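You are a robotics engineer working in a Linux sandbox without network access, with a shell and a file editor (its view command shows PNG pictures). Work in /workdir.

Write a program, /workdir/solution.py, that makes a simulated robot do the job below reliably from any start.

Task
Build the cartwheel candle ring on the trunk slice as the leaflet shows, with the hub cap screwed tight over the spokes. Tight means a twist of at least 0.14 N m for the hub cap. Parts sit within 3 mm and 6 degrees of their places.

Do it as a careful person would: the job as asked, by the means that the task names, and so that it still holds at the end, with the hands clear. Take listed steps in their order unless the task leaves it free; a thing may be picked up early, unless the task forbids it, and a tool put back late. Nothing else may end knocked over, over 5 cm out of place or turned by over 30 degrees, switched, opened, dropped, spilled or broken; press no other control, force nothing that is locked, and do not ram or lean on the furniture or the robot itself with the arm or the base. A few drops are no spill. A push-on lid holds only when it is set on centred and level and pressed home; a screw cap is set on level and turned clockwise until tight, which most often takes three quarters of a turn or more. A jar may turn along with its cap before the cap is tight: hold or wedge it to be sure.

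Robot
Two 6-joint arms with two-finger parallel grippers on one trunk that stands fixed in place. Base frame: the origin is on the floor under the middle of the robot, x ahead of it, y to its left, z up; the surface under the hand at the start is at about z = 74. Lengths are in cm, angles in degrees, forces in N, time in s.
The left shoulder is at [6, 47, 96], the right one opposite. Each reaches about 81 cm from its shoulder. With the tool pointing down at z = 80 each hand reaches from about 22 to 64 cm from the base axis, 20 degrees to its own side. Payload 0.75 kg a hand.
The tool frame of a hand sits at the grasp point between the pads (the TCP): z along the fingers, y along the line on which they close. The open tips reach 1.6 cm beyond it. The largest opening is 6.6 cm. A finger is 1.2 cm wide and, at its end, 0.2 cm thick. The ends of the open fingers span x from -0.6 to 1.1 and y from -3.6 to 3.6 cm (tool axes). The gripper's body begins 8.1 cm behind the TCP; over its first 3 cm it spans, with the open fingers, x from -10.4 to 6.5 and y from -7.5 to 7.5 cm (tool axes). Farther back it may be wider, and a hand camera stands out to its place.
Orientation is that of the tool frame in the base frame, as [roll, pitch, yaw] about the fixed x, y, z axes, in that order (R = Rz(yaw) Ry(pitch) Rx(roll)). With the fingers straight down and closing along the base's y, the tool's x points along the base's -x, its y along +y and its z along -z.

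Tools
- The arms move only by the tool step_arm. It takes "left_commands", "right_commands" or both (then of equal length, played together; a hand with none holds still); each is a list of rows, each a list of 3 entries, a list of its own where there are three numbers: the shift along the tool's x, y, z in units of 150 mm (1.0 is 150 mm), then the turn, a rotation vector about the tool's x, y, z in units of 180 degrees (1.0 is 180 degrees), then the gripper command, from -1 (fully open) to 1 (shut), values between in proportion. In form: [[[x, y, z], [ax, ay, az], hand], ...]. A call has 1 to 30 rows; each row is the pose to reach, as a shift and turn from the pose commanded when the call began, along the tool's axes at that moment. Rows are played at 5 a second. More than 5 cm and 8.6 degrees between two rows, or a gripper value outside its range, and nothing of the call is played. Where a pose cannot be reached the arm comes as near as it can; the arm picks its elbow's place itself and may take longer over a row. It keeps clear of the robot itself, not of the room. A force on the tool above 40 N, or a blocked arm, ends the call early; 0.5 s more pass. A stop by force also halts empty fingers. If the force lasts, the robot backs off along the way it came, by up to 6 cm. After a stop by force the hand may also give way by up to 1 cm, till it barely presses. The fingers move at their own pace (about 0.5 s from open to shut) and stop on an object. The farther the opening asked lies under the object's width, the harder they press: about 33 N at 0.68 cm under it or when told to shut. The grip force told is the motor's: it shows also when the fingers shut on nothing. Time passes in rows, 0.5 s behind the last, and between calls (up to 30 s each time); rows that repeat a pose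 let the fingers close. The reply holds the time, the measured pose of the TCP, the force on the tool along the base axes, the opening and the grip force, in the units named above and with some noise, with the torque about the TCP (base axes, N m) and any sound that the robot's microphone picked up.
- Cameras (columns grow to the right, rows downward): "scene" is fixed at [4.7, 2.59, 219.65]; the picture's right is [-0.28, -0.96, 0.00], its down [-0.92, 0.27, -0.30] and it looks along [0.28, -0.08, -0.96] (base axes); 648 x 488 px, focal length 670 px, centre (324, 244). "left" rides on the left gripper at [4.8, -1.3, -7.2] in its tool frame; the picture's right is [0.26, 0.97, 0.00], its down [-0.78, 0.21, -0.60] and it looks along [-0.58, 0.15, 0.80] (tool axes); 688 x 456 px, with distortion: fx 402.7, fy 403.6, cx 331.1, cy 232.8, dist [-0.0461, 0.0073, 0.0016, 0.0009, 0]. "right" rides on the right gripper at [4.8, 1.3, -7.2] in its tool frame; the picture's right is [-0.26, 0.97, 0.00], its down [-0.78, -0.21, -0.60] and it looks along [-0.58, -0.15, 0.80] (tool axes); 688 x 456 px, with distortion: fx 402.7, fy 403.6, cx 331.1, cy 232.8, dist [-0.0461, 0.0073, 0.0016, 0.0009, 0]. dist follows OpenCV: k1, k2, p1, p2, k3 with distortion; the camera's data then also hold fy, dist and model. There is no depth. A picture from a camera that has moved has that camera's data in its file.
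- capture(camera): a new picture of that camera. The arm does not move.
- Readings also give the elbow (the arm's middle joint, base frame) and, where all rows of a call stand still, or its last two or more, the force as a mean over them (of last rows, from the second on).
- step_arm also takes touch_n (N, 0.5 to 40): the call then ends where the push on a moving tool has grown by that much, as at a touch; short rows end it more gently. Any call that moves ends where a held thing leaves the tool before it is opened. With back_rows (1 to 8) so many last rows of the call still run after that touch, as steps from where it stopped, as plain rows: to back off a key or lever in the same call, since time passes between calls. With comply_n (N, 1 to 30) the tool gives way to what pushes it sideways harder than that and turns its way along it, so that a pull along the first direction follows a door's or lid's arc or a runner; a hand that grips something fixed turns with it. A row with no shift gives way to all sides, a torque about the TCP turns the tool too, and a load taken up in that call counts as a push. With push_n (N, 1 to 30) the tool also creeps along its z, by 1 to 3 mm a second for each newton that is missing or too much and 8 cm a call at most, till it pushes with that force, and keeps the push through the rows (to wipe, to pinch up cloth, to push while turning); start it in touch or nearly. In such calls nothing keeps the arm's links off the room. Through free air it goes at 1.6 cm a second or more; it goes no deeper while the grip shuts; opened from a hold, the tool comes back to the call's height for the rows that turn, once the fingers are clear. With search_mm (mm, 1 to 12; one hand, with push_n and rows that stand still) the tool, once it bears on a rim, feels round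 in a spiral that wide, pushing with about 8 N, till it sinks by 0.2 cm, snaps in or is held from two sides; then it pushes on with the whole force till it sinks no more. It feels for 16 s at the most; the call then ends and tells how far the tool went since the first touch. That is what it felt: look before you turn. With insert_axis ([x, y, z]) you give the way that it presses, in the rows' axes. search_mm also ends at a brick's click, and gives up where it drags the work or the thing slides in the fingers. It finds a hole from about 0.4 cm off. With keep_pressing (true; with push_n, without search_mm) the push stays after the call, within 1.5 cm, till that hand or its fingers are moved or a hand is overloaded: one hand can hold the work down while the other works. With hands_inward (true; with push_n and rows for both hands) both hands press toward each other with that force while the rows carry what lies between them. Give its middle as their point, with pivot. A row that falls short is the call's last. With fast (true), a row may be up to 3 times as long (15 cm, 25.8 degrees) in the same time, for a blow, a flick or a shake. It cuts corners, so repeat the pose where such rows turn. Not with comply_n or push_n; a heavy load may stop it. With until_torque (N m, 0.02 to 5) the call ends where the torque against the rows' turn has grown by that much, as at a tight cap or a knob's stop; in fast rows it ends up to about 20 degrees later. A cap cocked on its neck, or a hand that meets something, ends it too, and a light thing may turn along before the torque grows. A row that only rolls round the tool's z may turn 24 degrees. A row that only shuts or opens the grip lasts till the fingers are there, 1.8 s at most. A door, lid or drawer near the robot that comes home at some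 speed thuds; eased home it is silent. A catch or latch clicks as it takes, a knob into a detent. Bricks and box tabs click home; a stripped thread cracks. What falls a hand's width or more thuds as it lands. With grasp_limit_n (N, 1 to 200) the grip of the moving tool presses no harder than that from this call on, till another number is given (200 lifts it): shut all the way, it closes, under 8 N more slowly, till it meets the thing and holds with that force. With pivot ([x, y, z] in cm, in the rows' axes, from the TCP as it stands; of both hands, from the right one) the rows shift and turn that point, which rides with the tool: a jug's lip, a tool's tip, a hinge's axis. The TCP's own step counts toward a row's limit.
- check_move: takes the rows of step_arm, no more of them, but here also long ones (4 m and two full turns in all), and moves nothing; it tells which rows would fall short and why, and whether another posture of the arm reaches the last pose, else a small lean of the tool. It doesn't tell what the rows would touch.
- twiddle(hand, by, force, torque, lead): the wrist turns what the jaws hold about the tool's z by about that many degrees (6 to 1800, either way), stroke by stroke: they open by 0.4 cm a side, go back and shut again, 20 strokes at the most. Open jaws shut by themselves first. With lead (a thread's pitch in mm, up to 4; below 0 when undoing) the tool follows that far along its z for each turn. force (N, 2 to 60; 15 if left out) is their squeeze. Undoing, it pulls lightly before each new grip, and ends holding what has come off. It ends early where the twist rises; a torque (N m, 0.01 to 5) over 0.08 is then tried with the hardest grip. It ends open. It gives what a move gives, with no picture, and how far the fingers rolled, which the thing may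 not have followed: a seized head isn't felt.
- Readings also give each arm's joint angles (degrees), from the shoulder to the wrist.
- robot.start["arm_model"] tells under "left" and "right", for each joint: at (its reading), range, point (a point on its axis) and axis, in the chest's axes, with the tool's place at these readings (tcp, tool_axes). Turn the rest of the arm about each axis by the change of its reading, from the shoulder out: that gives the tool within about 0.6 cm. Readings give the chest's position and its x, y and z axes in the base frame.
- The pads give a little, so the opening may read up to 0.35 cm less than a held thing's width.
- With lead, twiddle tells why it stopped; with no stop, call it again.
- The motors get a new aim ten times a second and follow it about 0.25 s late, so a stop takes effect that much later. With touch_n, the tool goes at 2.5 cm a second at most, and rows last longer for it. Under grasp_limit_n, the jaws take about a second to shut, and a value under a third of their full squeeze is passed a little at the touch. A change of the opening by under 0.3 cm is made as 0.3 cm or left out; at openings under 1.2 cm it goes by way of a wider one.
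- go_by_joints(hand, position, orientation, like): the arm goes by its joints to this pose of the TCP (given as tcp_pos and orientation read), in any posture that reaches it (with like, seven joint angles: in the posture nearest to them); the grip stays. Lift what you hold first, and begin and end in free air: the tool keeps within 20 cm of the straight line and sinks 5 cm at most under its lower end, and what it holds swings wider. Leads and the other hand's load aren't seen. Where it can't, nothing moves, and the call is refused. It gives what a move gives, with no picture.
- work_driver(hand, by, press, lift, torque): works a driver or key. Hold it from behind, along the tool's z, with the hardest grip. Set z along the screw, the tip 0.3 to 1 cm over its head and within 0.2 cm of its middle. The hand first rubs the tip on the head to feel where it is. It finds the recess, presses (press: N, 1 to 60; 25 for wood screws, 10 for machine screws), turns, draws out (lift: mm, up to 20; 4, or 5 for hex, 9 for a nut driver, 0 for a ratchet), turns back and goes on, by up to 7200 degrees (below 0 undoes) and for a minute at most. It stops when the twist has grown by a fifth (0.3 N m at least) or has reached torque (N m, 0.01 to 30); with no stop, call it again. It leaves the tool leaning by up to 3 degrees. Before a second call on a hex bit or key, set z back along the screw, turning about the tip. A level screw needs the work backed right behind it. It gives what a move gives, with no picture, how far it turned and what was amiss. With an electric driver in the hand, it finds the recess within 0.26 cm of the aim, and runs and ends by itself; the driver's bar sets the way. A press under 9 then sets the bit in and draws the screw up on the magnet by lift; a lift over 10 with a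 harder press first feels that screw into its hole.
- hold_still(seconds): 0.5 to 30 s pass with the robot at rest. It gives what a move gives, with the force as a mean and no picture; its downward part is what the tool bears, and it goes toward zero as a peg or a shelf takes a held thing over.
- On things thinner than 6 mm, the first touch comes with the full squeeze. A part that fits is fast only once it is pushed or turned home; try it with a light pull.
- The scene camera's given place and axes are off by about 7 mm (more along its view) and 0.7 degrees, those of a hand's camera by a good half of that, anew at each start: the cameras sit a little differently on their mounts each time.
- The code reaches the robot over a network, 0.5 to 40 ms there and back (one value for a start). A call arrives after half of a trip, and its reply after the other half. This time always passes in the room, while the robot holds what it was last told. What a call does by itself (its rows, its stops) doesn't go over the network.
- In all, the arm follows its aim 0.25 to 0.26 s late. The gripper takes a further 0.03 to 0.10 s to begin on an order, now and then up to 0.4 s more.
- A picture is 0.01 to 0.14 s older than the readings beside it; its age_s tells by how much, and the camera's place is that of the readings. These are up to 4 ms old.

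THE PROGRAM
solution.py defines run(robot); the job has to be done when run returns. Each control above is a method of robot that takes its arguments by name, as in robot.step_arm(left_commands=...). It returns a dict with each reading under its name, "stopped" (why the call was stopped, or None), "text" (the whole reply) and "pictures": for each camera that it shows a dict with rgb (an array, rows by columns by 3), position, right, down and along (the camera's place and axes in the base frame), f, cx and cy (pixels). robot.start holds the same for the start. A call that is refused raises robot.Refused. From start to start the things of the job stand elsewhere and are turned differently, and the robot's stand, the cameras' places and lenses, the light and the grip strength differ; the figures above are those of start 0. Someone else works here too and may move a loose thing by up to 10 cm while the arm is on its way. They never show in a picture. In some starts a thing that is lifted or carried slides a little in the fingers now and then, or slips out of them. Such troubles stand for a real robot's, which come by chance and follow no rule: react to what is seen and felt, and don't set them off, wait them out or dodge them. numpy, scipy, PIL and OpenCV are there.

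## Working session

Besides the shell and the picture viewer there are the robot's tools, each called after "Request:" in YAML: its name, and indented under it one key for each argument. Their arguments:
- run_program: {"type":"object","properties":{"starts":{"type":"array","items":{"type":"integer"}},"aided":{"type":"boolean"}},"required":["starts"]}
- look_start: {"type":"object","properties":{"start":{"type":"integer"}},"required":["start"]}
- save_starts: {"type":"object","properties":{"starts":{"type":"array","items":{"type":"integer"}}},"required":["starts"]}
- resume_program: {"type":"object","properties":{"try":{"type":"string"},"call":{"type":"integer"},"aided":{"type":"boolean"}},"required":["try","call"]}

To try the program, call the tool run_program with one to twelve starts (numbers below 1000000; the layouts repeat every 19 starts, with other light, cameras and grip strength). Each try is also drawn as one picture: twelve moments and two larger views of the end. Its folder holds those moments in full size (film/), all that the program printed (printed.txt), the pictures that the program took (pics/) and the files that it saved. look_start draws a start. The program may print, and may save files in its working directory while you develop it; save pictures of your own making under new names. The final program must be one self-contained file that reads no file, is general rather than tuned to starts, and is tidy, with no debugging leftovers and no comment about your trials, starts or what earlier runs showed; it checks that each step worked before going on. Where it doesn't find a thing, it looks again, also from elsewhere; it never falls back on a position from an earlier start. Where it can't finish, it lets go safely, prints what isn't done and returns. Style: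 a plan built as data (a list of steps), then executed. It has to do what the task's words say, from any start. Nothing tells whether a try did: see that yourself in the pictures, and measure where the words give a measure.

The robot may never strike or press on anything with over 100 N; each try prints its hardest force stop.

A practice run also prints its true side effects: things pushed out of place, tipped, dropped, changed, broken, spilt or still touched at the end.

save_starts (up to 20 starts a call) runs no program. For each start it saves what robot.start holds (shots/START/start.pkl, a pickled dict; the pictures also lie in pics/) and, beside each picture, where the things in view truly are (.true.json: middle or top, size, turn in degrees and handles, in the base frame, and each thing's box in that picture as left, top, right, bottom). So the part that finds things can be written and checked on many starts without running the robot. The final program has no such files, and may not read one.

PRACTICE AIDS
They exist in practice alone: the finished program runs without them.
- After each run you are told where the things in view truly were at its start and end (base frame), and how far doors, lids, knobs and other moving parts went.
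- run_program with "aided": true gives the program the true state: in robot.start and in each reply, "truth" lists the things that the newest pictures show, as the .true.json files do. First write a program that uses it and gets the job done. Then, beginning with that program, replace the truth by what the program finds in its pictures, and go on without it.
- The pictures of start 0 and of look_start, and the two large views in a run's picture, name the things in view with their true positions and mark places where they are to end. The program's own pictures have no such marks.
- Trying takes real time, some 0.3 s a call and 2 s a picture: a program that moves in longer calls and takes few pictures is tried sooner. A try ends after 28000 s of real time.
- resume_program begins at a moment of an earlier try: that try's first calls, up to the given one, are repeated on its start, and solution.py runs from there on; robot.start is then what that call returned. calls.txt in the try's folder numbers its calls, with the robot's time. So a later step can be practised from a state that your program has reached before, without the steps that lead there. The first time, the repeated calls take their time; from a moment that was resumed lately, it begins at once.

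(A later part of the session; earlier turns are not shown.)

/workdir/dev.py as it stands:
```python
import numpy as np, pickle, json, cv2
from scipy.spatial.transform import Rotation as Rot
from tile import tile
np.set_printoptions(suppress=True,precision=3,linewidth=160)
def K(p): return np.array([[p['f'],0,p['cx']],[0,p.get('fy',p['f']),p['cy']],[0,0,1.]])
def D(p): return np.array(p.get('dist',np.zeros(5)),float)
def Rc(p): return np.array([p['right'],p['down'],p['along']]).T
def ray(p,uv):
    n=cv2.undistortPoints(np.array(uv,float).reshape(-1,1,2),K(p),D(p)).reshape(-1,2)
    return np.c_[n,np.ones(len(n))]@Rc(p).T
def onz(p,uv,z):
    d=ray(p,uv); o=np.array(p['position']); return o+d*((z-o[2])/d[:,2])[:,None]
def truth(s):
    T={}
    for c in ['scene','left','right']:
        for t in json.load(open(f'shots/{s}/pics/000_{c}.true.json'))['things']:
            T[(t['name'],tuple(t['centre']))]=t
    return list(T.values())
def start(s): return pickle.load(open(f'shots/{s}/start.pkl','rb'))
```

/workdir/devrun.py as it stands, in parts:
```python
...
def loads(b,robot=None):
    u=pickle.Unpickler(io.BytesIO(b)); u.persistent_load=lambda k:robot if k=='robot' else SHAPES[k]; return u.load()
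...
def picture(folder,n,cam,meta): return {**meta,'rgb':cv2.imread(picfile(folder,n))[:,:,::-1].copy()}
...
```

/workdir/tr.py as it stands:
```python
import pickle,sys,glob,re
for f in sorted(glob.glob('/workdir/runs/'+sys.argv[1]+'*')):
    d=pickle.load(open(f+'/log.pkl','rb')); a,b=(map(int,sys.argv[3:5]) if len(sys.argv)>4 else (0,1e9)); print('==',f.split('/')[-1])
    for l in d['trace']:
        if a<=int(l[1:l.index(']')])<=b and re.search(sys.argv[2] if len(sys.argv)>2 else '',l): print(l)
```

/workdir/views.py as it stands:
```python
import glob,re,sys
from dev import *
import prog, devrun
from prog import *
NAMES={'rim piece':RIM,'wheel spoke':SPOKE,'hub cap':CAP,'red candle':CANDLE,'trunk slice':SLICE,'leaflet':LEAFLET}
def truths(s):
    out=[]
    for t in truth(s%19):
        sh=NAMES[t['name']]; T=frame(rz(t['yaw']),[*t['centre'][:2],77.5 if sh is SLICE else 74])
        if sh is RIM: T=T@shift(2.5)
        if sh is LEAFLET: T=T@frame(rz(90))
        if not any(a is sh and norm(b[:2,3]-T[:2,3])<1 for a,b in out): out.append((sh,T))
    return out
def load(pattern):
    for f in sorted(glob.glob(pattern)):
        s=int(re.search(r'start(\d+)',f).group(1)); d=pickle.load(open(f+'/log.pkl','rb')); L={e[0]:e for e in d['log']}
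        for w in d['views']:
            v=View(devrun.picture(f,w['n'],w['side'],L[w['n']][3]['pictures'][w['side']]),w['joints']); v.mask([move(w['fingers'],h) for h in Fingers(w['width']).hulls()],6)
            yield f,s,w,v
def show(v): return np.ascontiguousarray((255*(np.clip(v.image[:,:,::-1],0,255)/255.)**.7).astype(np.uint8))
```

```bash
cd /workdir && python3 tr.py 041_start2020 '.' 592 700 | grep -v "gap \|load " | cut -c1-150 | head -60; cat src/c_vision.py
```

```text
== 041_start2020
[592]   wheel True (-0.01 -0.05 0.06|0.0 -0.1 0.5) score 0.26/50
[594]   wheel True (0.02 -0.02 0.00|0.0 0.0 0.1) score 0.23/44
[601]   wheel True (0.02 -0.02 -0.01|-0.0 -0.0 0.0) score 0.28/49
[616]   wheel True (-0.01 -0.05 0.01|0.0 0.0 -0.2) score 0.28/144
[620]   wheel True (-0.01 -0.05 -0.04|-0.1 0.0 -0.0) score 0.28/168
[620]  seated True (-0.07 -0.06 0.19|0.4 -1.2 0.1) score 0.32/25
[620] checkpoint hub cap 9 t 1332
[620] pick hub cap right [ 43. -48.] tilt 0 cost 1.5 open 5.2 
[624]     thing (0.11 0.05 0.12|0.0 0.0 -0.0) dz 0.19 score 0.28
[627]     settled (0.04 0.04 0.02|-0.1 0.0 -0.1)
[630]  insert at 43
[645]   wheel False (-0.00 -0.04 -0.02|-0.0 -0.0 0.0) score 0.20/175
[647]   wheel False (-0.00 -0.01 -0.01|-0.0 -0.0 0.0) score 0.22/205
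[647] find wheel
[667] FAIL the trunk slice is not to be seen
[667] recover
[670]   wheel False (-0.00 -0.00 -0.00|-0.0 -0.0 0.0) score 0.21/195
[670] find wheel
[690] FAIL the trunk slice is not to be seen
[690] recover
[693]   wheel False (-0.00 -0.00 -0.00|-0.0 -0.0 0.0) score 0.21/192
[693] find wheel
# ---------------------------------------------------------------------------- pictures

CELL = 0.4
BENCH = np.stack(np.meshgrid(np.arange(10, 104, CELL), np.arange(-84, 68, CELL), indexing='ij'), -1)
SIGHT_STEPS = np.cumsum(np.linspace(0.05, 0.6, 26))

Fit = namedtuple('Fit', 'pose information score support')


class View:
    """A hand camera's picture, with the arm's joint readings and its fingers masked out."""

    def __init__(self, picture, joints):
        self.joints = joints
        self.focal = np.array([picture['f'], picture.get('fy', picture['f'])])
        self.centre = np.array([picture['cx'], picture['cy']])
        self.distortion = np.array(picture.get('dist', np.zeros(5)), float)
        self.image = cv2.GaussianBlur(np.asarray(picture['rgb'], np.float32), (0, 0), 0.8)
        self.size = np.array(self.image.shape[1::-1])
        self.slopes = [cv2.Sobel(self.image, -1, *order, scale=1 / 8) for order in ((1, 0), (0, 1))]
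        self.level = cv2.GaussianBlur(self.image.mean(2), (0, 0), 4) + 0.15 * np.percentile(self.image[::4, ::4], 90)
        self.open = np.ones(self.image.shape[:2], np.uint8)
        self.colours = {}

    def project(self, points):
        x, y = np.moveaxis(points[..., :2] / np.maximum(points[..., 2:], 0.3), -1, 0)
        k1, k2, p1, p2, k3 = self.distortion
        r = np.minimum(x * x + y * y, 3)
        gain = 1 + r * (k1 + r * (k2 + r * k3))
        return self.centre + self.focal * np.stack([x * gain + 2 * p1 * x * y + p2 * (r + 2 * x * x),
                                                    y * gain + 2 * p2 * x * y + p1 * (r + 2 * y * y)], -1)

    def mask(self, hulls, margin):
        """Leaves out what convex pieces, given in the camera's frame, cover."""
        for hull in hulls:
            points = np.vstack([hull + part * (np.roll(hull, k, 0) - hull)
                                for k in range(1, len(hull)) for part in (0, 0.25, 0.5)])
            pixels = np.clip(self.project(points[points[:, 2] > 0.8]), -3000, 3000).astype(np.int32)
            cv2.fillConvexPoly(self.open, cv2.convexHull(pixels), 0)
        self.open = cv2.erode(self.open, np.ones((2 * margin + 1, 2 * margin + 1), np.uint8))

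    def rays(self, pixels):
        matrix = np.array([[self.focal[0], 0, self.centre[0]], [0, self.focal[1], self.centre[1]], [0, 0, 1]])
        flat = cv2.undistortPoints(np.array(pixels, float).reshape(-1, 1, 2), matrix, self.distortion)
        return np.c_[flat[:, 0], np.ones(len(flat))]

    def hide(self, shape, pose):
        """Leaves out what a part covers."""
        depths = np.arange(-1, 1, 0.02) * (shape.radius + shape.height) + pose[2, 3]
        rows, columns = [np.linspace(4, size - 5, size // 8) for size in self.size[::-1]]
        points = self.rays(lattice(rows, columns)[:, ::-1])[:, None] * depths[depths > 3, None]
        free = distance_from([(shape, pose)], points, 1).min(1, initial=1).reshape(len(rows), -1) > 0.2
        self.open &= cv2.resize(np.uint8(free), tuple(self.size), interpolation=cv2.INTER_NEAREST)
        self.colours = {}

    def clearest(self):
        """The line of sight through the middle of the widest part of the picture that is left."""
        depth = ndimage.distance_transform_edt(np.pad(self.open[::4, ::4], 1))
        return self.rays(4 * np.array(np.unravel_index(depth.argmax(), depth.shape)[::-1]))[0]

    def sample(self, image, points):
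        """An image's values where a 2-d array of points shows, and zero outside the picture."""
        return cv2.remap(image, self.project(points).astype(np.float32), None, cv2.INTER_LINEAR)

    # Finding by colour

    def classify(self):
        """Sorts the pixels by their colour as compared with the table's green."""
        logs = np.log(self.image + 6)
        tones = np.dstack([logs[..., 0] - logs[..., 1], logs[..., 2] - logs[..., 1], logs.mean(2)])
        samples, green = tones[::4, ::4][self.open[::4, ::4] > 0], np.array([-0.15, -0.2, 4.4])
        for window in (0.14, 0.08):
            near = samples[(norm(samples[:, :2] - green[:2], axis=1) < window) & (samples[:, 2] > 3.4)]
            green = np.median(near, 0) if len(near) > 200 else green
        red, blue, light = np.moveaxis(tones - green, 2, 0)
        classes = {'table': (abs(red) < 0.12) & (abs(blue + 0.05) < 0.15) & (light < 0.5),
                   'cream': (abs(red - 0.28) < 0.11) & (abs(blue) < 0.13) & (light > -0.5),
                   'orange': (red > 0.36) & (blue < -0.11) & (red + blue < 0.42),
                   'brown': (red + blue > 0.4) & (abs(red - 0.7) < 0.3),
                   'red': (red > 0.95) & (blue > -0.2),
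                   'grey': (red < 0.36) & (blue > 0.08) & (light < 0.3),
                   'seen': True}
        classes['wood'] = classes['cream'] | classes['orange'] | classes['brown']
        self.colours = {name: np.float32(pixels & (self.open > 0)) for name, pixels in classes.items()}

    def shows(self, colour, points):
        if not self.colours:
            self.classify()
        return self.sample(self.colours[colour], points)

    def share(self, colour, points):
        return self.shows(colour, points[None]).mean()

    def filled(self, shape, pose):
        """Whether most of what can be seen of a part's place has the part's colour."""
        core = move(pose, shape.core)
        return self.share(shape.colour, core) > 0.55 * max(self.share('seen', core), 0.4)

    def bench(self, colour, camera, z):
        """How far each cell of the bench shows a colour, at the height z."""
        return self.shows(colour, move(inv(camera), np.dstack([BENCH, np.full(BENCH.shape[:2], z)])))

    def search(self, shape, camera, floor, least=0.65):
        """The places, as (score, pose), where a shape seems to stand on the height floor."""
        heights, layer = np.unique(shape.core[:, 2], return_inverse=True)
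        colour = np.array([self.bench(shape.colour, camera, floor + z) for z in heights])
        table = np.maximum(*[self.bench('table', camera, floor + z) for z in (0, shape.height)])
        seen = self.bench('seen', camera, floor)
        best = np.zeros(seen.shape), np.zeros(seen.shape)
        for turn in shape.turns:
            core, ring = [np.rint(points[:, :2] @ rz(turn)[:2, :2].T / CELL).astype(int)
                          for points in (shape.core, shape.ring)]
            probes = [shifted(colour[layer[k]], core[k]) for k in range(0, len(core), len(core) // 5)]
            cells = np.argwhere(sum(probes) > 0.55 * len(probes))
            inside, around = [tuple(np.clip(cells[:, None] + offsets, 0, np.array(seen.shape) - 1).T)
                              for offsets in (core, ring)]
            filled = colour[(layer[:, None], *inside)].mean(0) / np.maximum(seen[inside].mean(0), 0.75)
            framed = table[around].mean(0) / np.maximum(seen[around].mean(0), 0.85)
            score = np.minimum(filled, 1) * np.sqrt(np.minimum(framed, 1))
            better = score > best[0][tuple(cells.T)]
            best[0][tuple(cells[better].T)], best[1][tuple(cells[better].T)] = score[better], turn
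        peaks = (best[0] > least) & (best[0] >= ndimage.maximum_filter(best[0], 9))
        found = []
        for cell in sorted(map(tuple, np.argwhere(peaks)), key=lambda cell: -best[0][cell]):
            if all(norm(BENCH[cell] - pose[:2, 3]) > 2 for _, pose in found):
                found.append((best[0][cell], frame(rz(best[1][cell]), [*BENCH[cell], floor])))
        return found

    # Measuring by edges

    def linearise(self, pose, edges):
        """Pixels and normals of edge samples, and how a twist of the shape moves them across."""
        points = move(pose, edges[:, :3])
        pixels = self.project(points)
        tangents = (self.project(points + 0.02 * edges[:, 3:6] @ pose[:3, :3].T) - pixels) / 0.02
        lengths = norm(tangents, axis=1) + 1e-9
        normals = np.c_[-tangents[:, 1], tangents[:, 0]] / lengths[:, None]
        shifts = np.stack([((self.project(points + 0.02 * axis) - pixels) * normals).sum(1) / 0.02
                           for axis in pose[:3, :3].T], 1)
        usable = (lengths * points[:, 2] > 0.25 * self.focal[0]) & (points[:, 2] > 2)
        return pixels, normals, np.c_[shifts, np.cross(edges[:, :3], shifts)], usable

    def visible_edges(self, shape, pose, others=()):
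        """The edge samples that neither the shape itself, the fingers nor the others hide."""
        eye = inv(pose)[:3, 3]
        edges = shape.edges(eye)
        pixels, _, _, usable = self.linearise(pose, edges)
        usable &= (pixels > 4).all(1) & (pixels < self.size - 5).all(1)
        usable[usable] = self.open[tuple(pixels[usable].astype(int).T[::-1])] > 0
        edges = edges[usable]
        sight = eye - edges[:, :3]
        sight = edges[:, None, :3] + (sight / norm(sight, axis=1)[:, None])[:, None] * SIGHT_STEPS[:, None]
        clear = (shape.distance(sight) > -0.012) & (distance_from(others, move(pose, sight), 1) > -0.012)
        return edges[clear.all(1)]

    def profile(self, pixels, normals, contrast, reach):
        """Along each normal: the picture's slope, and how much it looks like the edge (0 to 1)."""
        spots = (pixels[:, None] + normals[:, None] * np.arange(-reach, reach + 1)[:, None]).astype(np.float32)
        dx, dy, level, colour = [cv2.remap(image, spots, None, cv2.INTER_LINEAR)
                                 for image in (*self.slopes, self.level, self.image)]
        nx, ny = normals.T[..., None, None]
        across, along = dx * nx + dy * ny, dx * ny - dy * nx
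        slope = norm(across, axis=2)
        wrong = (across / (colour + 6) * CONTRASTS[contrast.astype(int), None]).sum(2) < 0
        strength = np.maximum(slope - 1.5 * norm(along, axis=2), 0) * ~wrong / np.maximum(level, 1)
        return slope, strength ** 2 / (strength ** 2 + 0.01)

    def match(self, pixels, normals, contrast, reach):
        """How far off, in pixels, the likeliest edge lies from each sample, and its weight."""
        slope, likeness = self.profile(pixels, normals, contrast, reach + 1)
        offsets, rows = np.arange(-reach, reach + 1), np.arange(len(pixels))
        likeness = likeness[:, 1:-1] * (slope[:, 1:-1] >= slope[:, :-2]) * (slope[:, 1:-1] > slope[:, 2:])
        peak = (likeness * np.exp(-0.5 * (offsets / reach) ** 2)).argmax(1)
        before, at, after = [slope[rows, peak + k] for k in range(3)]
        fraction = 0.5 * (before - after) / np.minimum(before - 2 * at + after, -1e-6)
        return offsets[peak] + np.clip(fraction, -0.5, 0.5), likeness[rows, peak]

    def coarse_step(self, edges, pose, offset, prior, scope):
        """The twist that lays most samples on edges, found by narrowing down random trials."""
        pixels, normals, jacobian, _ = self.linearise(pose, edges)
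        reach = int(np.clip(3 * np.sqrt(((jacobian @ scope) * jacobian).sum(1).max()), 4, 70))
        likeness = np.pad(self.profile(pixels, normals, edges[:, 6], reach)[1], ((0, 0), (1, 1)))
        random, step = np.random.default_rng(0), np.zeros(6)
        for _ in range(6):
            blur = max(0.2 * np.sqrt(((jacobian @ scope) * jacobian).sum(1).mean()), 0.7)
            blurred = ndimage.gaussian_filter1d(ndimage.maximum_filter1d(likeness, 2 * int(blur) + 1), blur)
            trials = step + random.standard_normal((1000, 6)) @ np.linalg.cholesky(scope).T
            columns = np.clip(np.rint(trials @ jacobian.T).astype(int) + reach + 1, 0, 2 * reach + 2)
            scores = blurred[np.arange(len(edges)), columns].sum(1)
            scores -= (((trials + offset) @ prior) * (trials + offset)).sum(1)
            best = trials[np.argsort(-scores)[:40]]
            step, scope = best[:10].mean(0), np.cov(best.T) + 0.08 * scope
        return step

    def fit(self, shape, guess, scope, others=()):
        """Fits a shape's pose in the camera's frame, from a guess with the covariance scope."""
        pose, prior = guess, inv(scope)
        for narrowing in (1, 6, None):
            edges = self.visible_edges(shape, pose, others)
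            if len(edges) < 8:
                return Fit(guess, np.zeros((6, 6)), 0.0, 0.0)
            if narrowing:
                few = edges[::1 + len(edges) // 300]
                pose = pose @ twist(self.coarse_step(few, pose, untwist(inv(guess) @ pose), prior, scope / narrowing))
        for reach in (5, 3, 2, 2):
            pixels, normals, jacobian, _ = self.linearise(pose, edges)
            gaps, likeness = self.match(pixels, normals, edges[:, 6], reach)
            offset, step = untwist(inv(guess) @ pose), np.zeros(6)
            for _ in range(6):
                weights = likeness / (1 + ((gaps - jacobian @ step) / (0.4 * reach)) ** 2) ** 2
                information = jacobian.T @ (jacobian * weights[:, None])
                step = np.linalg.solve(information + prior, jacobian.T @ (weights * gaps) - prior @ offset)
            pose = pose @ twist(step)
        return Fit(pose, information, weights.mean(), weights.sum())


def fullest_pose(shape, density, corner):
    """The (score, pose) at which a shape lies best in a block of cells, found by breeding trials."""
    random, seeds, count = np.random.default_rng(0), np.argwhere(density > 0.7), 8000
    if len(seeds) < 20:
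        return 0.0, None
    angles = random.normal(0, [8, 12, 1000], (count, 3)) + np.outer(random.choice(shape.rests, count), [0, 1, 0])
    axes = Rotation.from_euler('xyz', angles, degrees=True)
    origins = corner + CELL * random.choice(seeds, count) - axes.apply(random.choice(shape.core, count))
    smooth = ndimage.gaussian_filter(density, 0.8)
    for scatter in 0.8 * 0.7 ** np.arange(8):
        points = origins[:, None] + shape.core @ axes.as_matrix().transpose(0, 2, 1)
        scores = ndimage.map_coordinates(smooth, ((points - corner) / CELL).T, order=1).mean(0)
        best = np.repeat(np.argsort(-scores)[:50], 60)
        steps = random.normal(0, scatter, (len(best), 6)) * (np.arange(len(best)) % 60 > 0)[:, None]
        axes, origins = Rotation.from_rotvec(steps[:, 3:] / 8) * axes[best], origins[best] + steps[:, :3]
    return scores.max(), frame(axes[0].as_matrix(), origins[0])


def shifted(cells, offset):
    """A map of the bench in which each cell holds the value of the cell at an offset from it."""
    return np.roll(cells, -offset, (0, 1))
```

```bash
cd /workdir && cat ov.py; cat hunttest.py; cat hooks.py | head -150
```

```text
"""ov.py RUN n1 n2 ...: overlays of the fits made on the pictures of those calls"""
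from views import *
f=glob.glob('runs/'+sys.argv[1]+'*')[0]; d=pickle.load(open(f+'/log.pkl','rb')); L={e[0]:e for e in d['log']}; ims=[]
for n in map(int,sys.argv[2:]):
    side=L[n][2]['camera']; v=View(devrun.picture(f,n,side,L[n][3]['pictures'][side]),None); v.open=cv2.imdecode(d['masks'][n],0) if n in d.get('masks',{}) else v.open; im=show(v); best={}
    for k,b in d['fits']:
        if k==n:
            sh,g,sc,ot,r=devrun.loads(b); key=(type(sh).__name__,tuple(g[:3,3].round(0)))
            if key not in best or r[3]>best[key][3][3]: best[key]=(sh,g,ot,r)
    y=16
    for sh,g,ot,r in best.values():
        col=(255,0,255) if r[2]>.3 else (0,255,255); m=v.open
        if len(best)>1 and not isinstance(sh,Wheel): v.open=np.ones_like(m); col=(255,255,0)
        for p in v.project(move(r[0],v.visible_edges(sh,r[0],ot)[:,:3])): cv2.circle(im,tuple(map(int,p.round())),1,col,-1)
        cv2.putText(im,'%d %s %.2f/%.0f'%(n,type(sh).__name__,r[2],r[3]),(4,y),0,.5,(255,255,255),1); y+=16; v.open=m
    ims.append(im)
cv2.imwrite('tmp/a.png',tile(ims,min(len(ims),2 if len(ims)<5 else 3),1 if len(ims)<5 else .8))
import pickle,devrun,sys,glob,cv2,numpy as np,prog
from prog import *
ff=prog.fullest_pose; fa=Bench.fit_from_all_sides
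def f1(*a):
    r=ff(*a); print('  fill %.2f'%r[0],None if r[1] is None else (r[1][:3,3].round(1),round(lean_of(r[1]))),end=''); return r
def f2(*a):
    r=fa(*a); print(' | fit %.2f'%r[0],r[1][:3,3].round(1),round(lean_of(r[1])),end=''); return r
prog.fullest_pose=f1; Bench.fit_from_all_sides=f2
for f in sorted(sum([glob.glob('runs/'+a+'*') for a in sys.argv[1:]],[])):
    d=pickle.load(open(f+'/log.pkl','rb')); L={e[0]:e for e in d['log']}
    for n,(b,name,place,ss) in list(d.get('hunts',{}).items())[:4]:
        b=devrun.loads(b); sh=[s for s in PARTS if s.name==name][0]; S=[]
        for k,c,m in ss:
            side=L[k][2]['camera']; v=View(devrun.picture(f,k,side,L[k][3]['pictures'][side]),None); v.open=cv2.imdecode(m,0); S.append((v,c))
        print(f[5:],n,name,place.round(0),end=''); r=b.locate_fallen(sh,place,S); print(' ->',r is not None)
import prog, devrun, pickle, numpy as np
from prog import *
def wrap_method(cls,name,after=None,before=None):
    f=getattr(cls,name)
    def g(self,*a,**k):
        if before: before(self,*a,**k)
        r=f(self,*a,**k)
        if after: after(self,r,*a,**k)
        return r
    setattr(cls,name,g)
def tw(t): return '(%.2f %.2f %.2f|%.1f %.1f %.1f)'%(*t[:3],*np.degrees(t[3:]))
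def install(R):
    S=dict(views=[],fits=[],checks={},trace=[],gaps=[])
    def log(*a): S['trace'].append('[%d] '%R.n+' '.join(map(str,a)))
    def stock(b,arm,view,*a,**k): S['views'].append(dict(n=R.n,side=arm.side,joints=view.joints,camera=b.calibration.camera(arm,view.joints),fingers=arm.fingers,width=arm.width,table=b.table,wheel=b.wheel))
    wrap_method(Bench,'take_stock',before=stock)
    def fit(v,r,shape,guess,scope,others=()): S['fits'].append((R.n,devrun.dumps((shape,guess,scope,list(others),tuple(r)))))
    S['masks']={}
    wrap_method(View,'fit',after=fit,before=lambda v,*a:S['masks'].__setitem__(R.n,cv2.imencode('.png',v.open)[1]))
    wrap_method(Bench,'calibrate',after=lambda b,r,arm:log('cal',arm.side,b.calibration.state[b.calibration.BLOCKS[arm.side]:][:6],'wheel',b.calibration.state[48:]))
    wrap_method(Bench,'find_wheel',before=lambda b,arm:log('find wheel'))
    wrap_method(Bench,'survey',after=lambda b,r,*a,**k:log('survey',''.join(sorted(t.shape.name[0] for t in b.loose)),b.extent.ravel().round(0)))
    wrap_method(Arm,'jump',before=lambda a,q:R.n>2 and log('JUMP',a.side,a.joints,q))
    def pick(b,arm,part,t): g=t.grasp; log('pick',part.shape.name,arm.side,t.thing.pose[:2,3].round(0),'tilt %.0f cost %.1f open %.1f'%(np.degrees(np.arctan2(g.held[2,0],-g.held[2,2])),t.cost,g.opening),'' if np.allclose(g.pose,g.held) else 'skew')
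    wrap_method(Builder,'pick',before=pick)
    def ml0(b,arm,view,slips): b._old=arm.load.pose; S['k']=len(S['fits'])
    def ml(b,r,arm,view,slips):
        fs=[devrun.loads(f[1])[4] for f in S['fits'][S['k']:]]; k=[np.allclose(inv(arm.fingers)@x[0],arm.load.pose) for x in fs].index(True); d=untwist(shift(*-PINCH)@arm.load.pose@inv(b._old)@shift(*PINCH))
        if norm(d[:3])>.04 or norm(d[3:])>.012: log('  load',k+5-len(fs),'w %.2f'%arm.width,tw(d),'score %.2f/%.0f'%fs[k][2:])
    wrap_method(Bench,'measure_load',before=ml0,after=ml)
    def mw0(b,arm,view,*a): b._oldw=inv(b.hand(arm))@b.wheel; S['k']=len(S['fits'])
    def mw(b,r,arm,view,*a):
        if S['k']==len(S['fits']): return log('  wheel by colour',r)
        f=devrun.loads(S['fits'][-1][1])[4]; d=untwist(inv(b._oldw)@inv(b.hand(arm))@b.wheel)
        if b.loose and (not r or norm(d[:3])>.15 or f[2]<.3): log('  wheel',r,tw(d),'score %.2f/%.0f'%f[2:])
    wrap_method(Bench,'measure_wheel',before=mw0,after=mw)
    def gap(b,r,arm,seat):
        if not S['gaps'] or abs(S['gaps'][-1][2].ravel()[:3]-r.ravel()[:3]).max()>1e-6: log('    gap',' | '.join('%.2f %.2f %.2f'%tuple(x) for x in r),'F %.0f'%arm.reply[arm.side+'_contact_force'][2])
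        S['gaps'].append((R.n,arm.load.shape.name,r))
    wrap_method(Builder,'misfit',after=gap)
    wrap_method(Builder,'set_down',before=lambda b,arm,*a:log('set down'))
    wrap_method(Builder,'insert',before=lambda b,arm,part,seat:log(' insert at %.0f'%norm((b.wheel@seat)[:2,3]-arm.shoulder[:2])))
    def share(v,r,colour,pts):
        if len(pts)==6 and r>.1: log('   patch %.2f'%r)
    wrap_method(View,'share',after=share)
    def seated(b,r,arm,shape,seat):
        f=devrun.loads(S['fits'][-1][1]); log(' seated',r,tw(untwist(inv(f[1])@f[4][0])),'score %.2f/%.0f'%f[4][2:])
    wrap_method(Builder,'is_seated',after=seated)
    wrap_method(Planner,'best_pull',after=lambda b,r,part,*a:log("pull",r[0].side,b.wheel[:2,3],'->',r[1],'blockers',len(b.in_the_way(r[1]))))
    wrap_method(Bench,'check_wheel',after=lambda b,r,*a:log('wheel at',b.calibration.state[48:]))
    def check(b,part): b.__dict__.pop('_old',0); S['checks'][R.n]=devrun.dumps(b); log('checkpoint',part.shape.name,len(b.seated),'t %.0f'%R.t)
    wrap_method(Builder,'advance',before=lambda b,part:not any(a.load for a in b.arms.values()) and check(b,part))
    def finit(e,msg): Exception.__init__(e,msg); log('FAIL',msg[:90])
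    Failure.__init__=finit
    wrap_method(Builder,'recover',before=lambda b:(S['checks'].__setitem__(R.n+.5,devrun.dumps(b)),log('recover')))
    wrap_method(Builder,'hunt',before=lambda b,arm,part,place:log('HUNT',part.shape.name,np.array(place)),after=lambda b,r,arm,part,place:log('HUNT missing',b.missing(part)))
    def lf(b,shape,place,sightings): S.setdefault('hunts',{})[R.n]=(devrun.dumps(b),shape.name,place,[(v.n,c,cv2.imencode('.png',v.open)[1]) for v,c in sightings])
    wrap_method(Arm,'snap',after=lambda a,v,*k:setattr(v,'n',R.n))
    wrap_method(Bench,'locate_fallen',before=lf,after=lambda b,r,*a:log('HUNT fallen',None if r is None else '%s lean %.0f'%(r[:3,3],lean_of(r))))
    def haul0(b,arm,way): b._h=b.hand(arm)
    wrap_method(Builder,'haul',before=haul0,after=lambda b,r,arm,way:log('pull: hauled',(b.hand(arm)-b._h)[:3,3],'of',way,'along pads %.1f tilt %.0f w %.2f g %.0f'%(abs(unit(way)@[-b._h[1,1],b._h[0,1]]),180-lean_of(b._h),arm.width,arm.reply[arm.side+'_grip_force'])))
    def mt0(b,arm,v,t): b._t=t.pose
    wrap_method(Bench,'measure_thing',before=mt0,after=lambda b,r,arm,v,t:log('    thing',tw(untwist(inv(b._t)@t.pose)),'dz %.2f'%(t.pose[2,3]-b.table),'score %.2f'%devrun.loads(S['fits'][-1][1])[4][2]))
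    wrap_method(Arm,'roll',after=lambda a,r,end,pace,**o:o and log('  roll',pace,r,'q6 %.0f w %.2f'%(a.joints[5],a.width)))
    def settle(b,r,arm,goal,*a): log('    settled',tw(untwist(inv(goal)@b.hand(arm))))
    wrap_method(Builder,'settle',after=settle)
    S['log_']=log
    return S
def inject(R,S,plan):
    """plan: {shape name: (nth carry, fraction of the way)}; opens the fingers mid-carry."""
    log=S.pop('log_'); count={}; armed=[]; play=Arm.play
    def ins(b,arm,part,seat):
        k=count[part.shape.name]=count.get(part.shape.name,0)+1
        if plan.get(part.shape.name,(0,))[0]==k: armed.append(plan[part.shape.name][1])
    wrap_method(Builder,'insert',before=ins)
    def p(a,aims,**o):
        if not armed: return play(a,aims,**o)
        fr=armed.pop(); k=max(1,min(int(fr*len(aims)),len(aims)-1)); log('INJECT',a.load.shape.name,fr,a.forward(aims[k])[:3,3])
        start,rows=inv(a.forward(a.aim)),[]
        if k>26: play(a,aims[:k-20]); aims=aims[k-20:]; k=20; start=inv(a.forward(a.aim))
        aims=(aims+[aims[-1]]*3)[:k+3]
        for i,aim in enumerate(aims):
            st=untwist(start@a.forward(aim)); rows.append([(st[:3]/15).tolist(),(st[3:]/np.pi).tolist(),1 if i<k else 1-2*(a.width+1)/OPEN])
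        a.call(R.step_arm,**{a.side+'_commands':rows}); a.aim=aims[-1]; a.width=0; a.stop='injected drop'; return False
    Arm.play=p
import sys
def resume(R,folder,n,args):
    b=devrun.loads(pickle.load(open('/workdir/runs/'+folder+'/log.pkl','rb'))['checks'][n+.5*('rec' in args)],R)
    for a in b.arms.values(): a.__dict__.setdefault('load',None); a.__dict__.setdefault('friction',np.array([[-0.12, -0.15, -0.05, -0.15, -0.3, -0.25], [0.1, 0.8, 0.8, 0.15, 0.3, 0.15]]))
    b.__dict__.setdefault('handled',None); [t.__dict__.setdefault('fallen',False) for t in b.things()]
    plan=PLAN[2+len(b.seated)+(len(b.seated)>9):]
    if 'rec' in args: b.recover()
    execute(b,plan[:int(args[0])] if args else plan)
```

```bash
cd /workdir && python3 ov.py 041_start2020 647 336 334 332
```

```text
Traceback (most recent call last):
  File "/workdir/ov.py", line 5, in <module>
    side=L[n][2]['camera']; v=View(devrun.picture(f,n,side,L[n][3]['pictures'][side]),None); v.open=cv2.imdecode(d['masks'][n],0) if n in d.get('masks',{}) else v.open; im=show(v); best={}
         ~~~~~~~^^^^^^^^^^
KeyError: 'camera'
```

View /workdir/tmp/a.png

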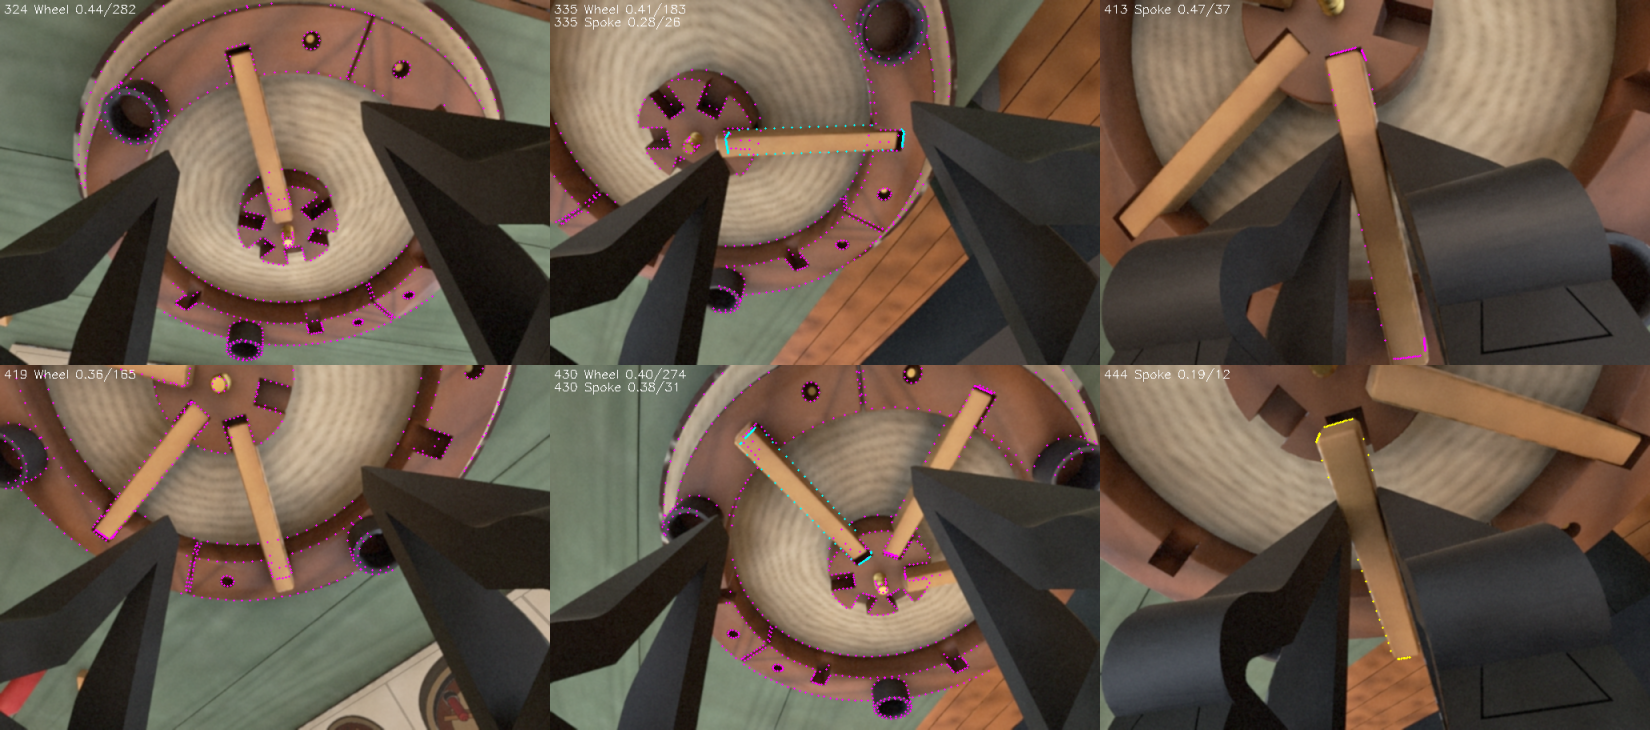

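```bash
cd /workdir && python3 - <<'E'
import pickle
d=pickle.load(open('runs/041_start2020/log.pkl','rb'))
print([e[0] for e in d['log'] if 'camera' in e[2] and (40<e[0]<66 or 325<e[0]<340 or 635<e[0]<670)])
E
python3 tr.py 041_start2020 'survey|cal' | cut -c1-200; python3 ov.py 041_start2020 647 645 337 335 333 651
```

```text
[41, 43, 45, 47, 49, 52, 54, 56, 58, 60, 62, 64, 327, 331, 333, 335, 337, 339, 639, 645, 647, 649, 651, 653, 655, 657, 659, 661, 663, 665, 667]
== 041_start2020
[18] cal left [ 0.05 -0.01 -0.08 -1.52  0.34  2.73] wheel [ 38.15   5.18  77.4  -61.22]
[31] cal right [-0.36 -0.34 -0.7  10.03 -1.68 -1.79] wheel [ 36.91   8.22  77.39 -57.49]
[49] survey ccchsssss [ 19. -60.  89.  40.]
[62] survey ccccrrrsss [ 19. -60.  89.  68.]
```

View /workdir/tmp/a.png

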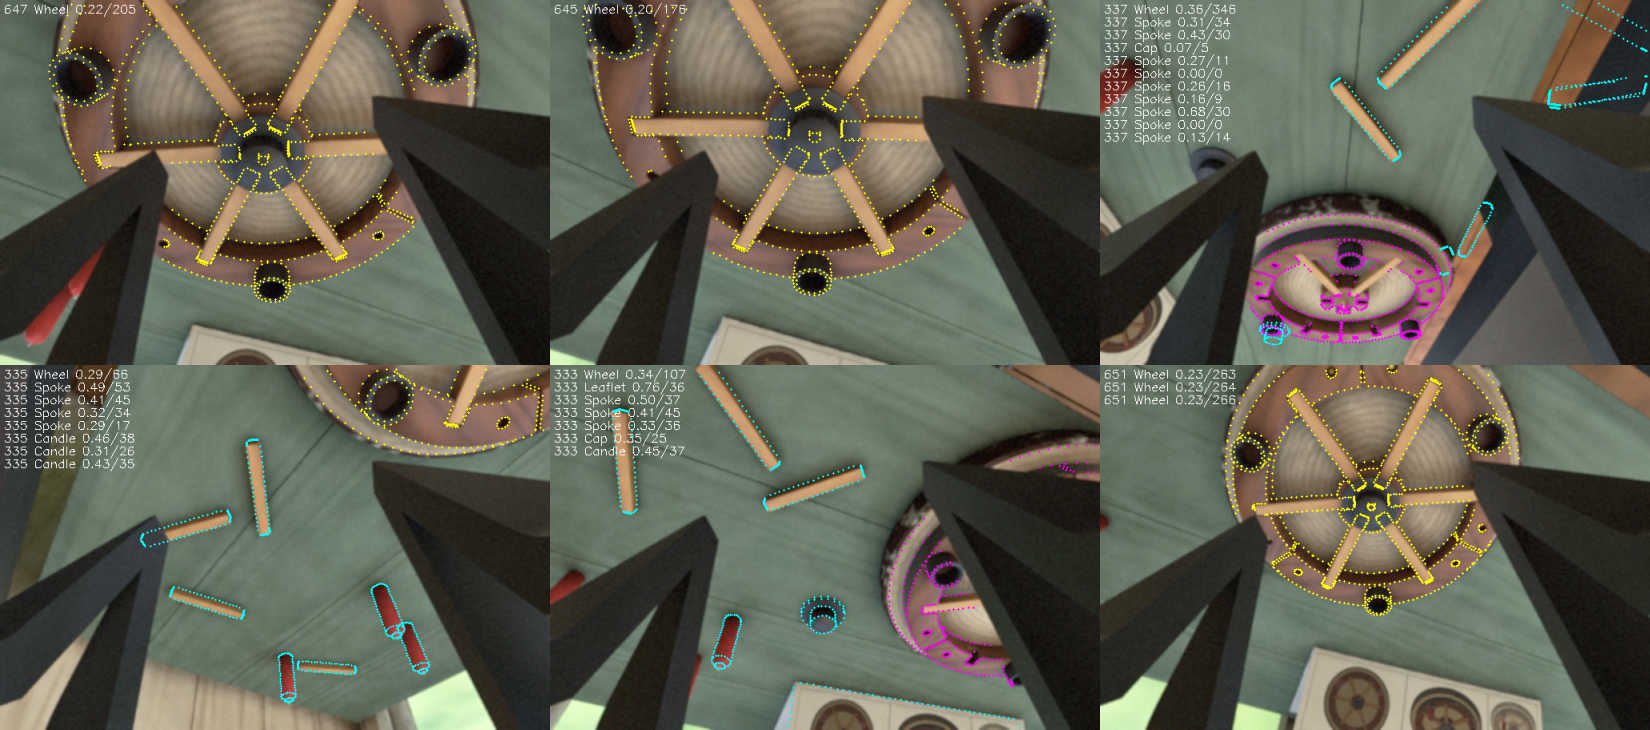

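```bash
cd /workdir && cat views.py; cat > sharp.py <<'E'
from views import *
from multiprocessing import Pool
def sharp(rgb,mask):
    g=np.log(np.asarray(rgb,np.float32).mean(2)+15)
    m=[]
    for s in (0.8,2.5):
        b=cv2.GaussianBlur(g,(0,0),s); m.append(np.hypot(cv2.Sobel(b,-1,1,0,scale=1/8),cv2.Sobel(b,-1,0,1,scale=1/8)))
    strong=(m[1]>np.percentile(m[1][mask>0],97))&(mask>0)
    fine=cv2.dilate(m[0],np.ones((5,5)))[strong]; co=cv2.dilate(m[1],np.ones((5,5)))[strong]
    return np.median(fine/co), np.percentile(rgb,90)
def one(f):
    d=pickle.load(open(f+'/log.pkl','rb')); L={e[0]:e for e in d['log']}; best={}
    for k,b in d['fits']:
        sh,g,sc,ot,r=devrun.loads(b)
        if isinstance(sh,Wheel) and r[3]>60: best[k]=max(best.get(k,(0,0)),(r[2],len(sh.pieces)))
    out=[]
    for side in ('left','right'):
        ks=[k for k in best if L[k][2].get('camera')==side]
        sh=np.array([sharp(devrun.picture(f,k,side,L[k][3]['pictures'][side])['rgb'],cv2.imdecode(d['masks'][k],0)) for k in ks[::max(1,len(ks)//8)]])
        sc=np.array([best[k] for k in ks])
        m=lambda a,b:np.median(sc[(sc[:,1]>=a)&(sc[:,1]<=b),0]) if ((sc[:,1]>=a)&(sc[:,1]<=b)).any() else 0
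        out.append((np.median(sh[:,0]),'%s %s sharp %.2f+-%.2f bright %.0f bare %.2f rims %.2f spokes %.2f all %.2f min %.2f'%(f[5:],side[0],np.median(sh[:,0]),sh[:,0].std(),np.median(sh[:,1]),m(1,1),m(2,5),m(6,10),m(11,14),sc[:,0].min())))
    return out
if __name__=='__main__':
    fs=sorted(sum([glob.glob('runs/'+a+'*') for a in sys.argv[1:]],[]))
    for _,l in sorted(sum(Pool(4).map(one,fs),[])): print(l)
E
nproc; timeout 560 python3 sharp.py 041 036
```

```text
import glob,re,sys
from dev import *
import prog, devrun
from prog import *
NAMES={'rim piece':RIM,'wheel spoke':SPOKE,'hub cap':CAP,'red candle':CANDLE,'trunk slice':SLICE,'leaflet':LEAFLET}
def truths(s):
    out=[]
    for t in truth(s%19):
        sh=NAMES[t['name']]; T=frame(rz(t['yaw']),[*t['centre'][:2],77.5 if sh is SLICE else 74])
        if sh is RIM: T=T@shift(2.5)
        if sh is LEAFLET: T=T@frame(rz(90))
        if not any(a is sh and norm(b[:2,3]-T[:2,3])<1 for a,b in out): out.append((sh,T))
    return out
def load(pattern):
    for f in sorted(glob.glob(pattern)):
        s=int(re.search(r'start(\d+)',f).group(1)); d=pickle.load(open(f+'/log.pkl','rb')); L={e[0]:e for e in d['log']}
        for w in d['views']:
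            v=View(devrun.picture(f,w['n'],w['side'],L[w['n']][3]['pictures'][w['side']]),w['joints']); v.mask([move(w['fingers'],h) for h in Fingers(w['width']).hulls()],6)
            yield f,s,w,v
def show(v): return np.ascontiguousarray((255*(np.clip(v.image[:,:,::-1],0,255)/255.)**.7).astype(np.uint8))
2
041_start2020 r sharp 2.00+-0.05 bright 106 bare 0.57 rims 0.38 spokes 0.25 all 0.00 min 0.06
036_start1914 l sharp 2.05+-0.03 bright 141 bare 0.58 rims 0.44 spokes 0.00 all 0.00 min 0.41
041_start2017 l sharp 2.11+-0.04 bright 169 bare 0.59 rims 0.54 spokes 0.00 all 0.00 min 0.47
041_start2027 l sharp 2.15+-0.07 bright 153 bare 0.62 rims 0.53 spokes 0.00 all 0.00 min 0.43
041_start2017 r sharp 2.18+-0.04 bright 104 bare 0.67 rims 0.37 spokes 0.32 all 0.32 min 0.24
041_start2014 r sharp 2.19+-0.05 bright 111 bare 0.65 rims 0.44 spokes 0.34 all 0.32 min 0.26
036_start1901 l sharp 2.19+-0.04 bright 144 bare 0.62 rims 0.63 spokes 0.00 all 0.00 min 0.52
041_start2016 l sharp 2.19+-0.07 bright 178 bare 0.63 rims 0.64 spokes 0.00 all 0.00 min 0.56
036_start1907 r sharp 2.19+-0.12 bright 121 bare 0.66 rims 0.38 spokes 0.35 all 0.35 min 0.27
041_start2031 l sharp 2.21+-0.03 bright 175 bare 0.60 rims 0.57 spokes 0.00 all 0.00 min 0.45
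036_start1912 r sharp 2.22+-0.05 bright 115 bare 0.66 rims 0.43 spokes 0.34 all 0.33 min 0.24
036_start1915 l sharp 2.25+-0.08 bright 171 bare 0.64 rims 0.57 spokes 0.00 all 0.00 min 0.35
036_start1917 r sharp 2.27+-0.04 bright 107 bare 0.66 rims 0.39 spokes 0.37 all 0.35 min 0.26
036_start1903 r sharp 2.29+-0.04 bright 121 bare 0.68 rims 0.42 spokes 0.34 all 0.33 min 0.22
041_start2023 l sharp 2.30+-0.03 bright 172 bare 0.64 rims 0.54 spokes 0.00 all 0.00 min 0.42
041_start2016 r sharp 2.31+-0.08 bright 110 bare 0.68 rims 0.42 spokes 0.38 all 0.34 min 0.27
041_start2032 l sharp 2.32+-0.05 bright 159 bare 0.66 rims 0.65 spokes 0.00 all 0.00 min 0.57
041_start2022 r sharp 2.32+-0.05 bright 126 bare 0.66 rims 0.40 spokes 0.36 all 0.32 min 0.27
041_start2019 l sharp 2.32+-0.06 bright 152 bare 0.65 rims 0.56 spokes 0.00 all 0.00 min 0.48
036_start1916 r sharp 2.32+-0.04 bright 112 bare 0.68 rims 0.39 spokes 0.35 all 0.34 min 0.27
041_start2025 l sharp 2.32+-0.04 bright 166 bare 0.64 rims 0.56 spokes 0.00 all 0.00 min 0.43
041_start2019 r sharp 2.34+-0.04 bright 115 bare 0.68 rims 0.39 spokes 0.35 all 0.33 min 0.24
036_start1904 r sharp 2.34+-0.04 bright 104 bare 0.67 rims 0.38 spokes 0.35 all 0.35 min 0.28
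036_start1910 r sharp 2.35+-0.06 bright 114 bare 0.68 rims 0.43 spokes 0.35 all 0.36 min 0.25
041_start2027 r sharp 2.35+-0.04 bright 106 bare 0.70 rims 0.46 spokes 0.37 all 0.35 min 0.28
036_start1910 l sharp 2.36+-0.06 bright 154 bare 0.66 rims 0.60 spokes 0.00 all 0.00 min 0.50
041_start2014 l sharp 2.36+-0.05 bright 129 bare 0.66 rims 0.53 spokes 0.00 all 0.00 min 0.44
036_start1907 l sharp 2.37+-0.06 bright 170 bare 0.64 rims 0.56 spokes 0.00 all 0.00 min 0.38
041_start2025 r sharp 2.37+-0.06 bright 114 bare 0.69 rims 0.44 spokes 0.36 all 0.35 min 0.30
036_start1904 l sharp 2.37+-0.06 bright 154 bare 0.66 rims 0.55 spokes 0.00 all 0.00 min 0.47
036_start1912 l sharp 2.38+-0.05 bright 169 bare 0.67 rims 0.54 spokes 0.00 all 0.00 min 0.48
041_start2018 l sharp 2.38+-0.07 bright 176 bare 0.66 rims 0.53 spokes 0.00 all 0.00 min 0.51
036_start1917 l sharp 2.39+-0.04 bright 200 bare 0.65 rims 0.57 spokes 0.00 all 0.00 min 0.45
041_start2022 l sharp 2.40+-0.05 bright 155 bare 0.67 rims 0.64 spokes 0.00 all 0.00 min 0.51
041_start2018 r sharp 2.41+-0.06 bright 115 bare 0.68 rims 0.43 spokes 0.36 all 0.36 min 0.29
041_start2031 r sharp 2.42+-0.08 bright 137 bare 0.69 rims 0.43 spokes 0.35 all 0.36 min 0.28
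036_start1915 r sharp 2.43+-0.09 bright 114 bare 0.70 rims 0.44 spokes 0.37 all 0.35 min 0.28
036_start1903 l sharp 2.44+-0.04 bright 168 bare 0.66 rims 0.56 spokes 0.00 all 0.00 min 0.46
036_start1914 r sharp 2.46+-0.03 bright 100 bare 0.71 rims 0.35 spokes 0.36 all 0.38 min 0.29
036_start1901 r sharp 2.46+-0.03 bright 126 bare 0.71 rims 0.42 spokes 0.34 all 0.37 min 0.27
036_start1911 l sharp 2.50+-0.03 bright 167 bare 0.66 rims 0.58 spokes 0.00 all 0.00 min 0.52
041_start2020 l sharp 2.52+-0.08 bright 135 bare 0.69 rims 0.61 spokes 0.00 all 0.00 min 0.56
041_start2023 r sharp 2.53+-0.09 bright 111 bare 0.72 rims 0.44 spokes 0.39 all 0.34 min 0.29
036_start1909 r sharp 2.53+-0.06 bright 102 bare 0.71 rims 0.52 spokes 0.35 all 0.34 min 0.27
036_start1909 l sharp 2.56+-0.07 bright 177 bare 0.68 rims 0.58 spokes 0.00 all 0.00 min 0.49
036_start1911 r sharp 2.59+-0.06 bright 116 bare 0.71 rims 0.47 spokes 0.37 all 0.38 min 0.32
041_start2032 r sharp 2.60+-0.10 bright 113 bare 0.72 rims 0.46 spokes 0.41 all 0.36 min 0.31
036_start1916 l sharp 2.70+-0.08 bright 169 bare 0.70 rims 0.60 spokes 0.00 all 0.00 min 0.52
```

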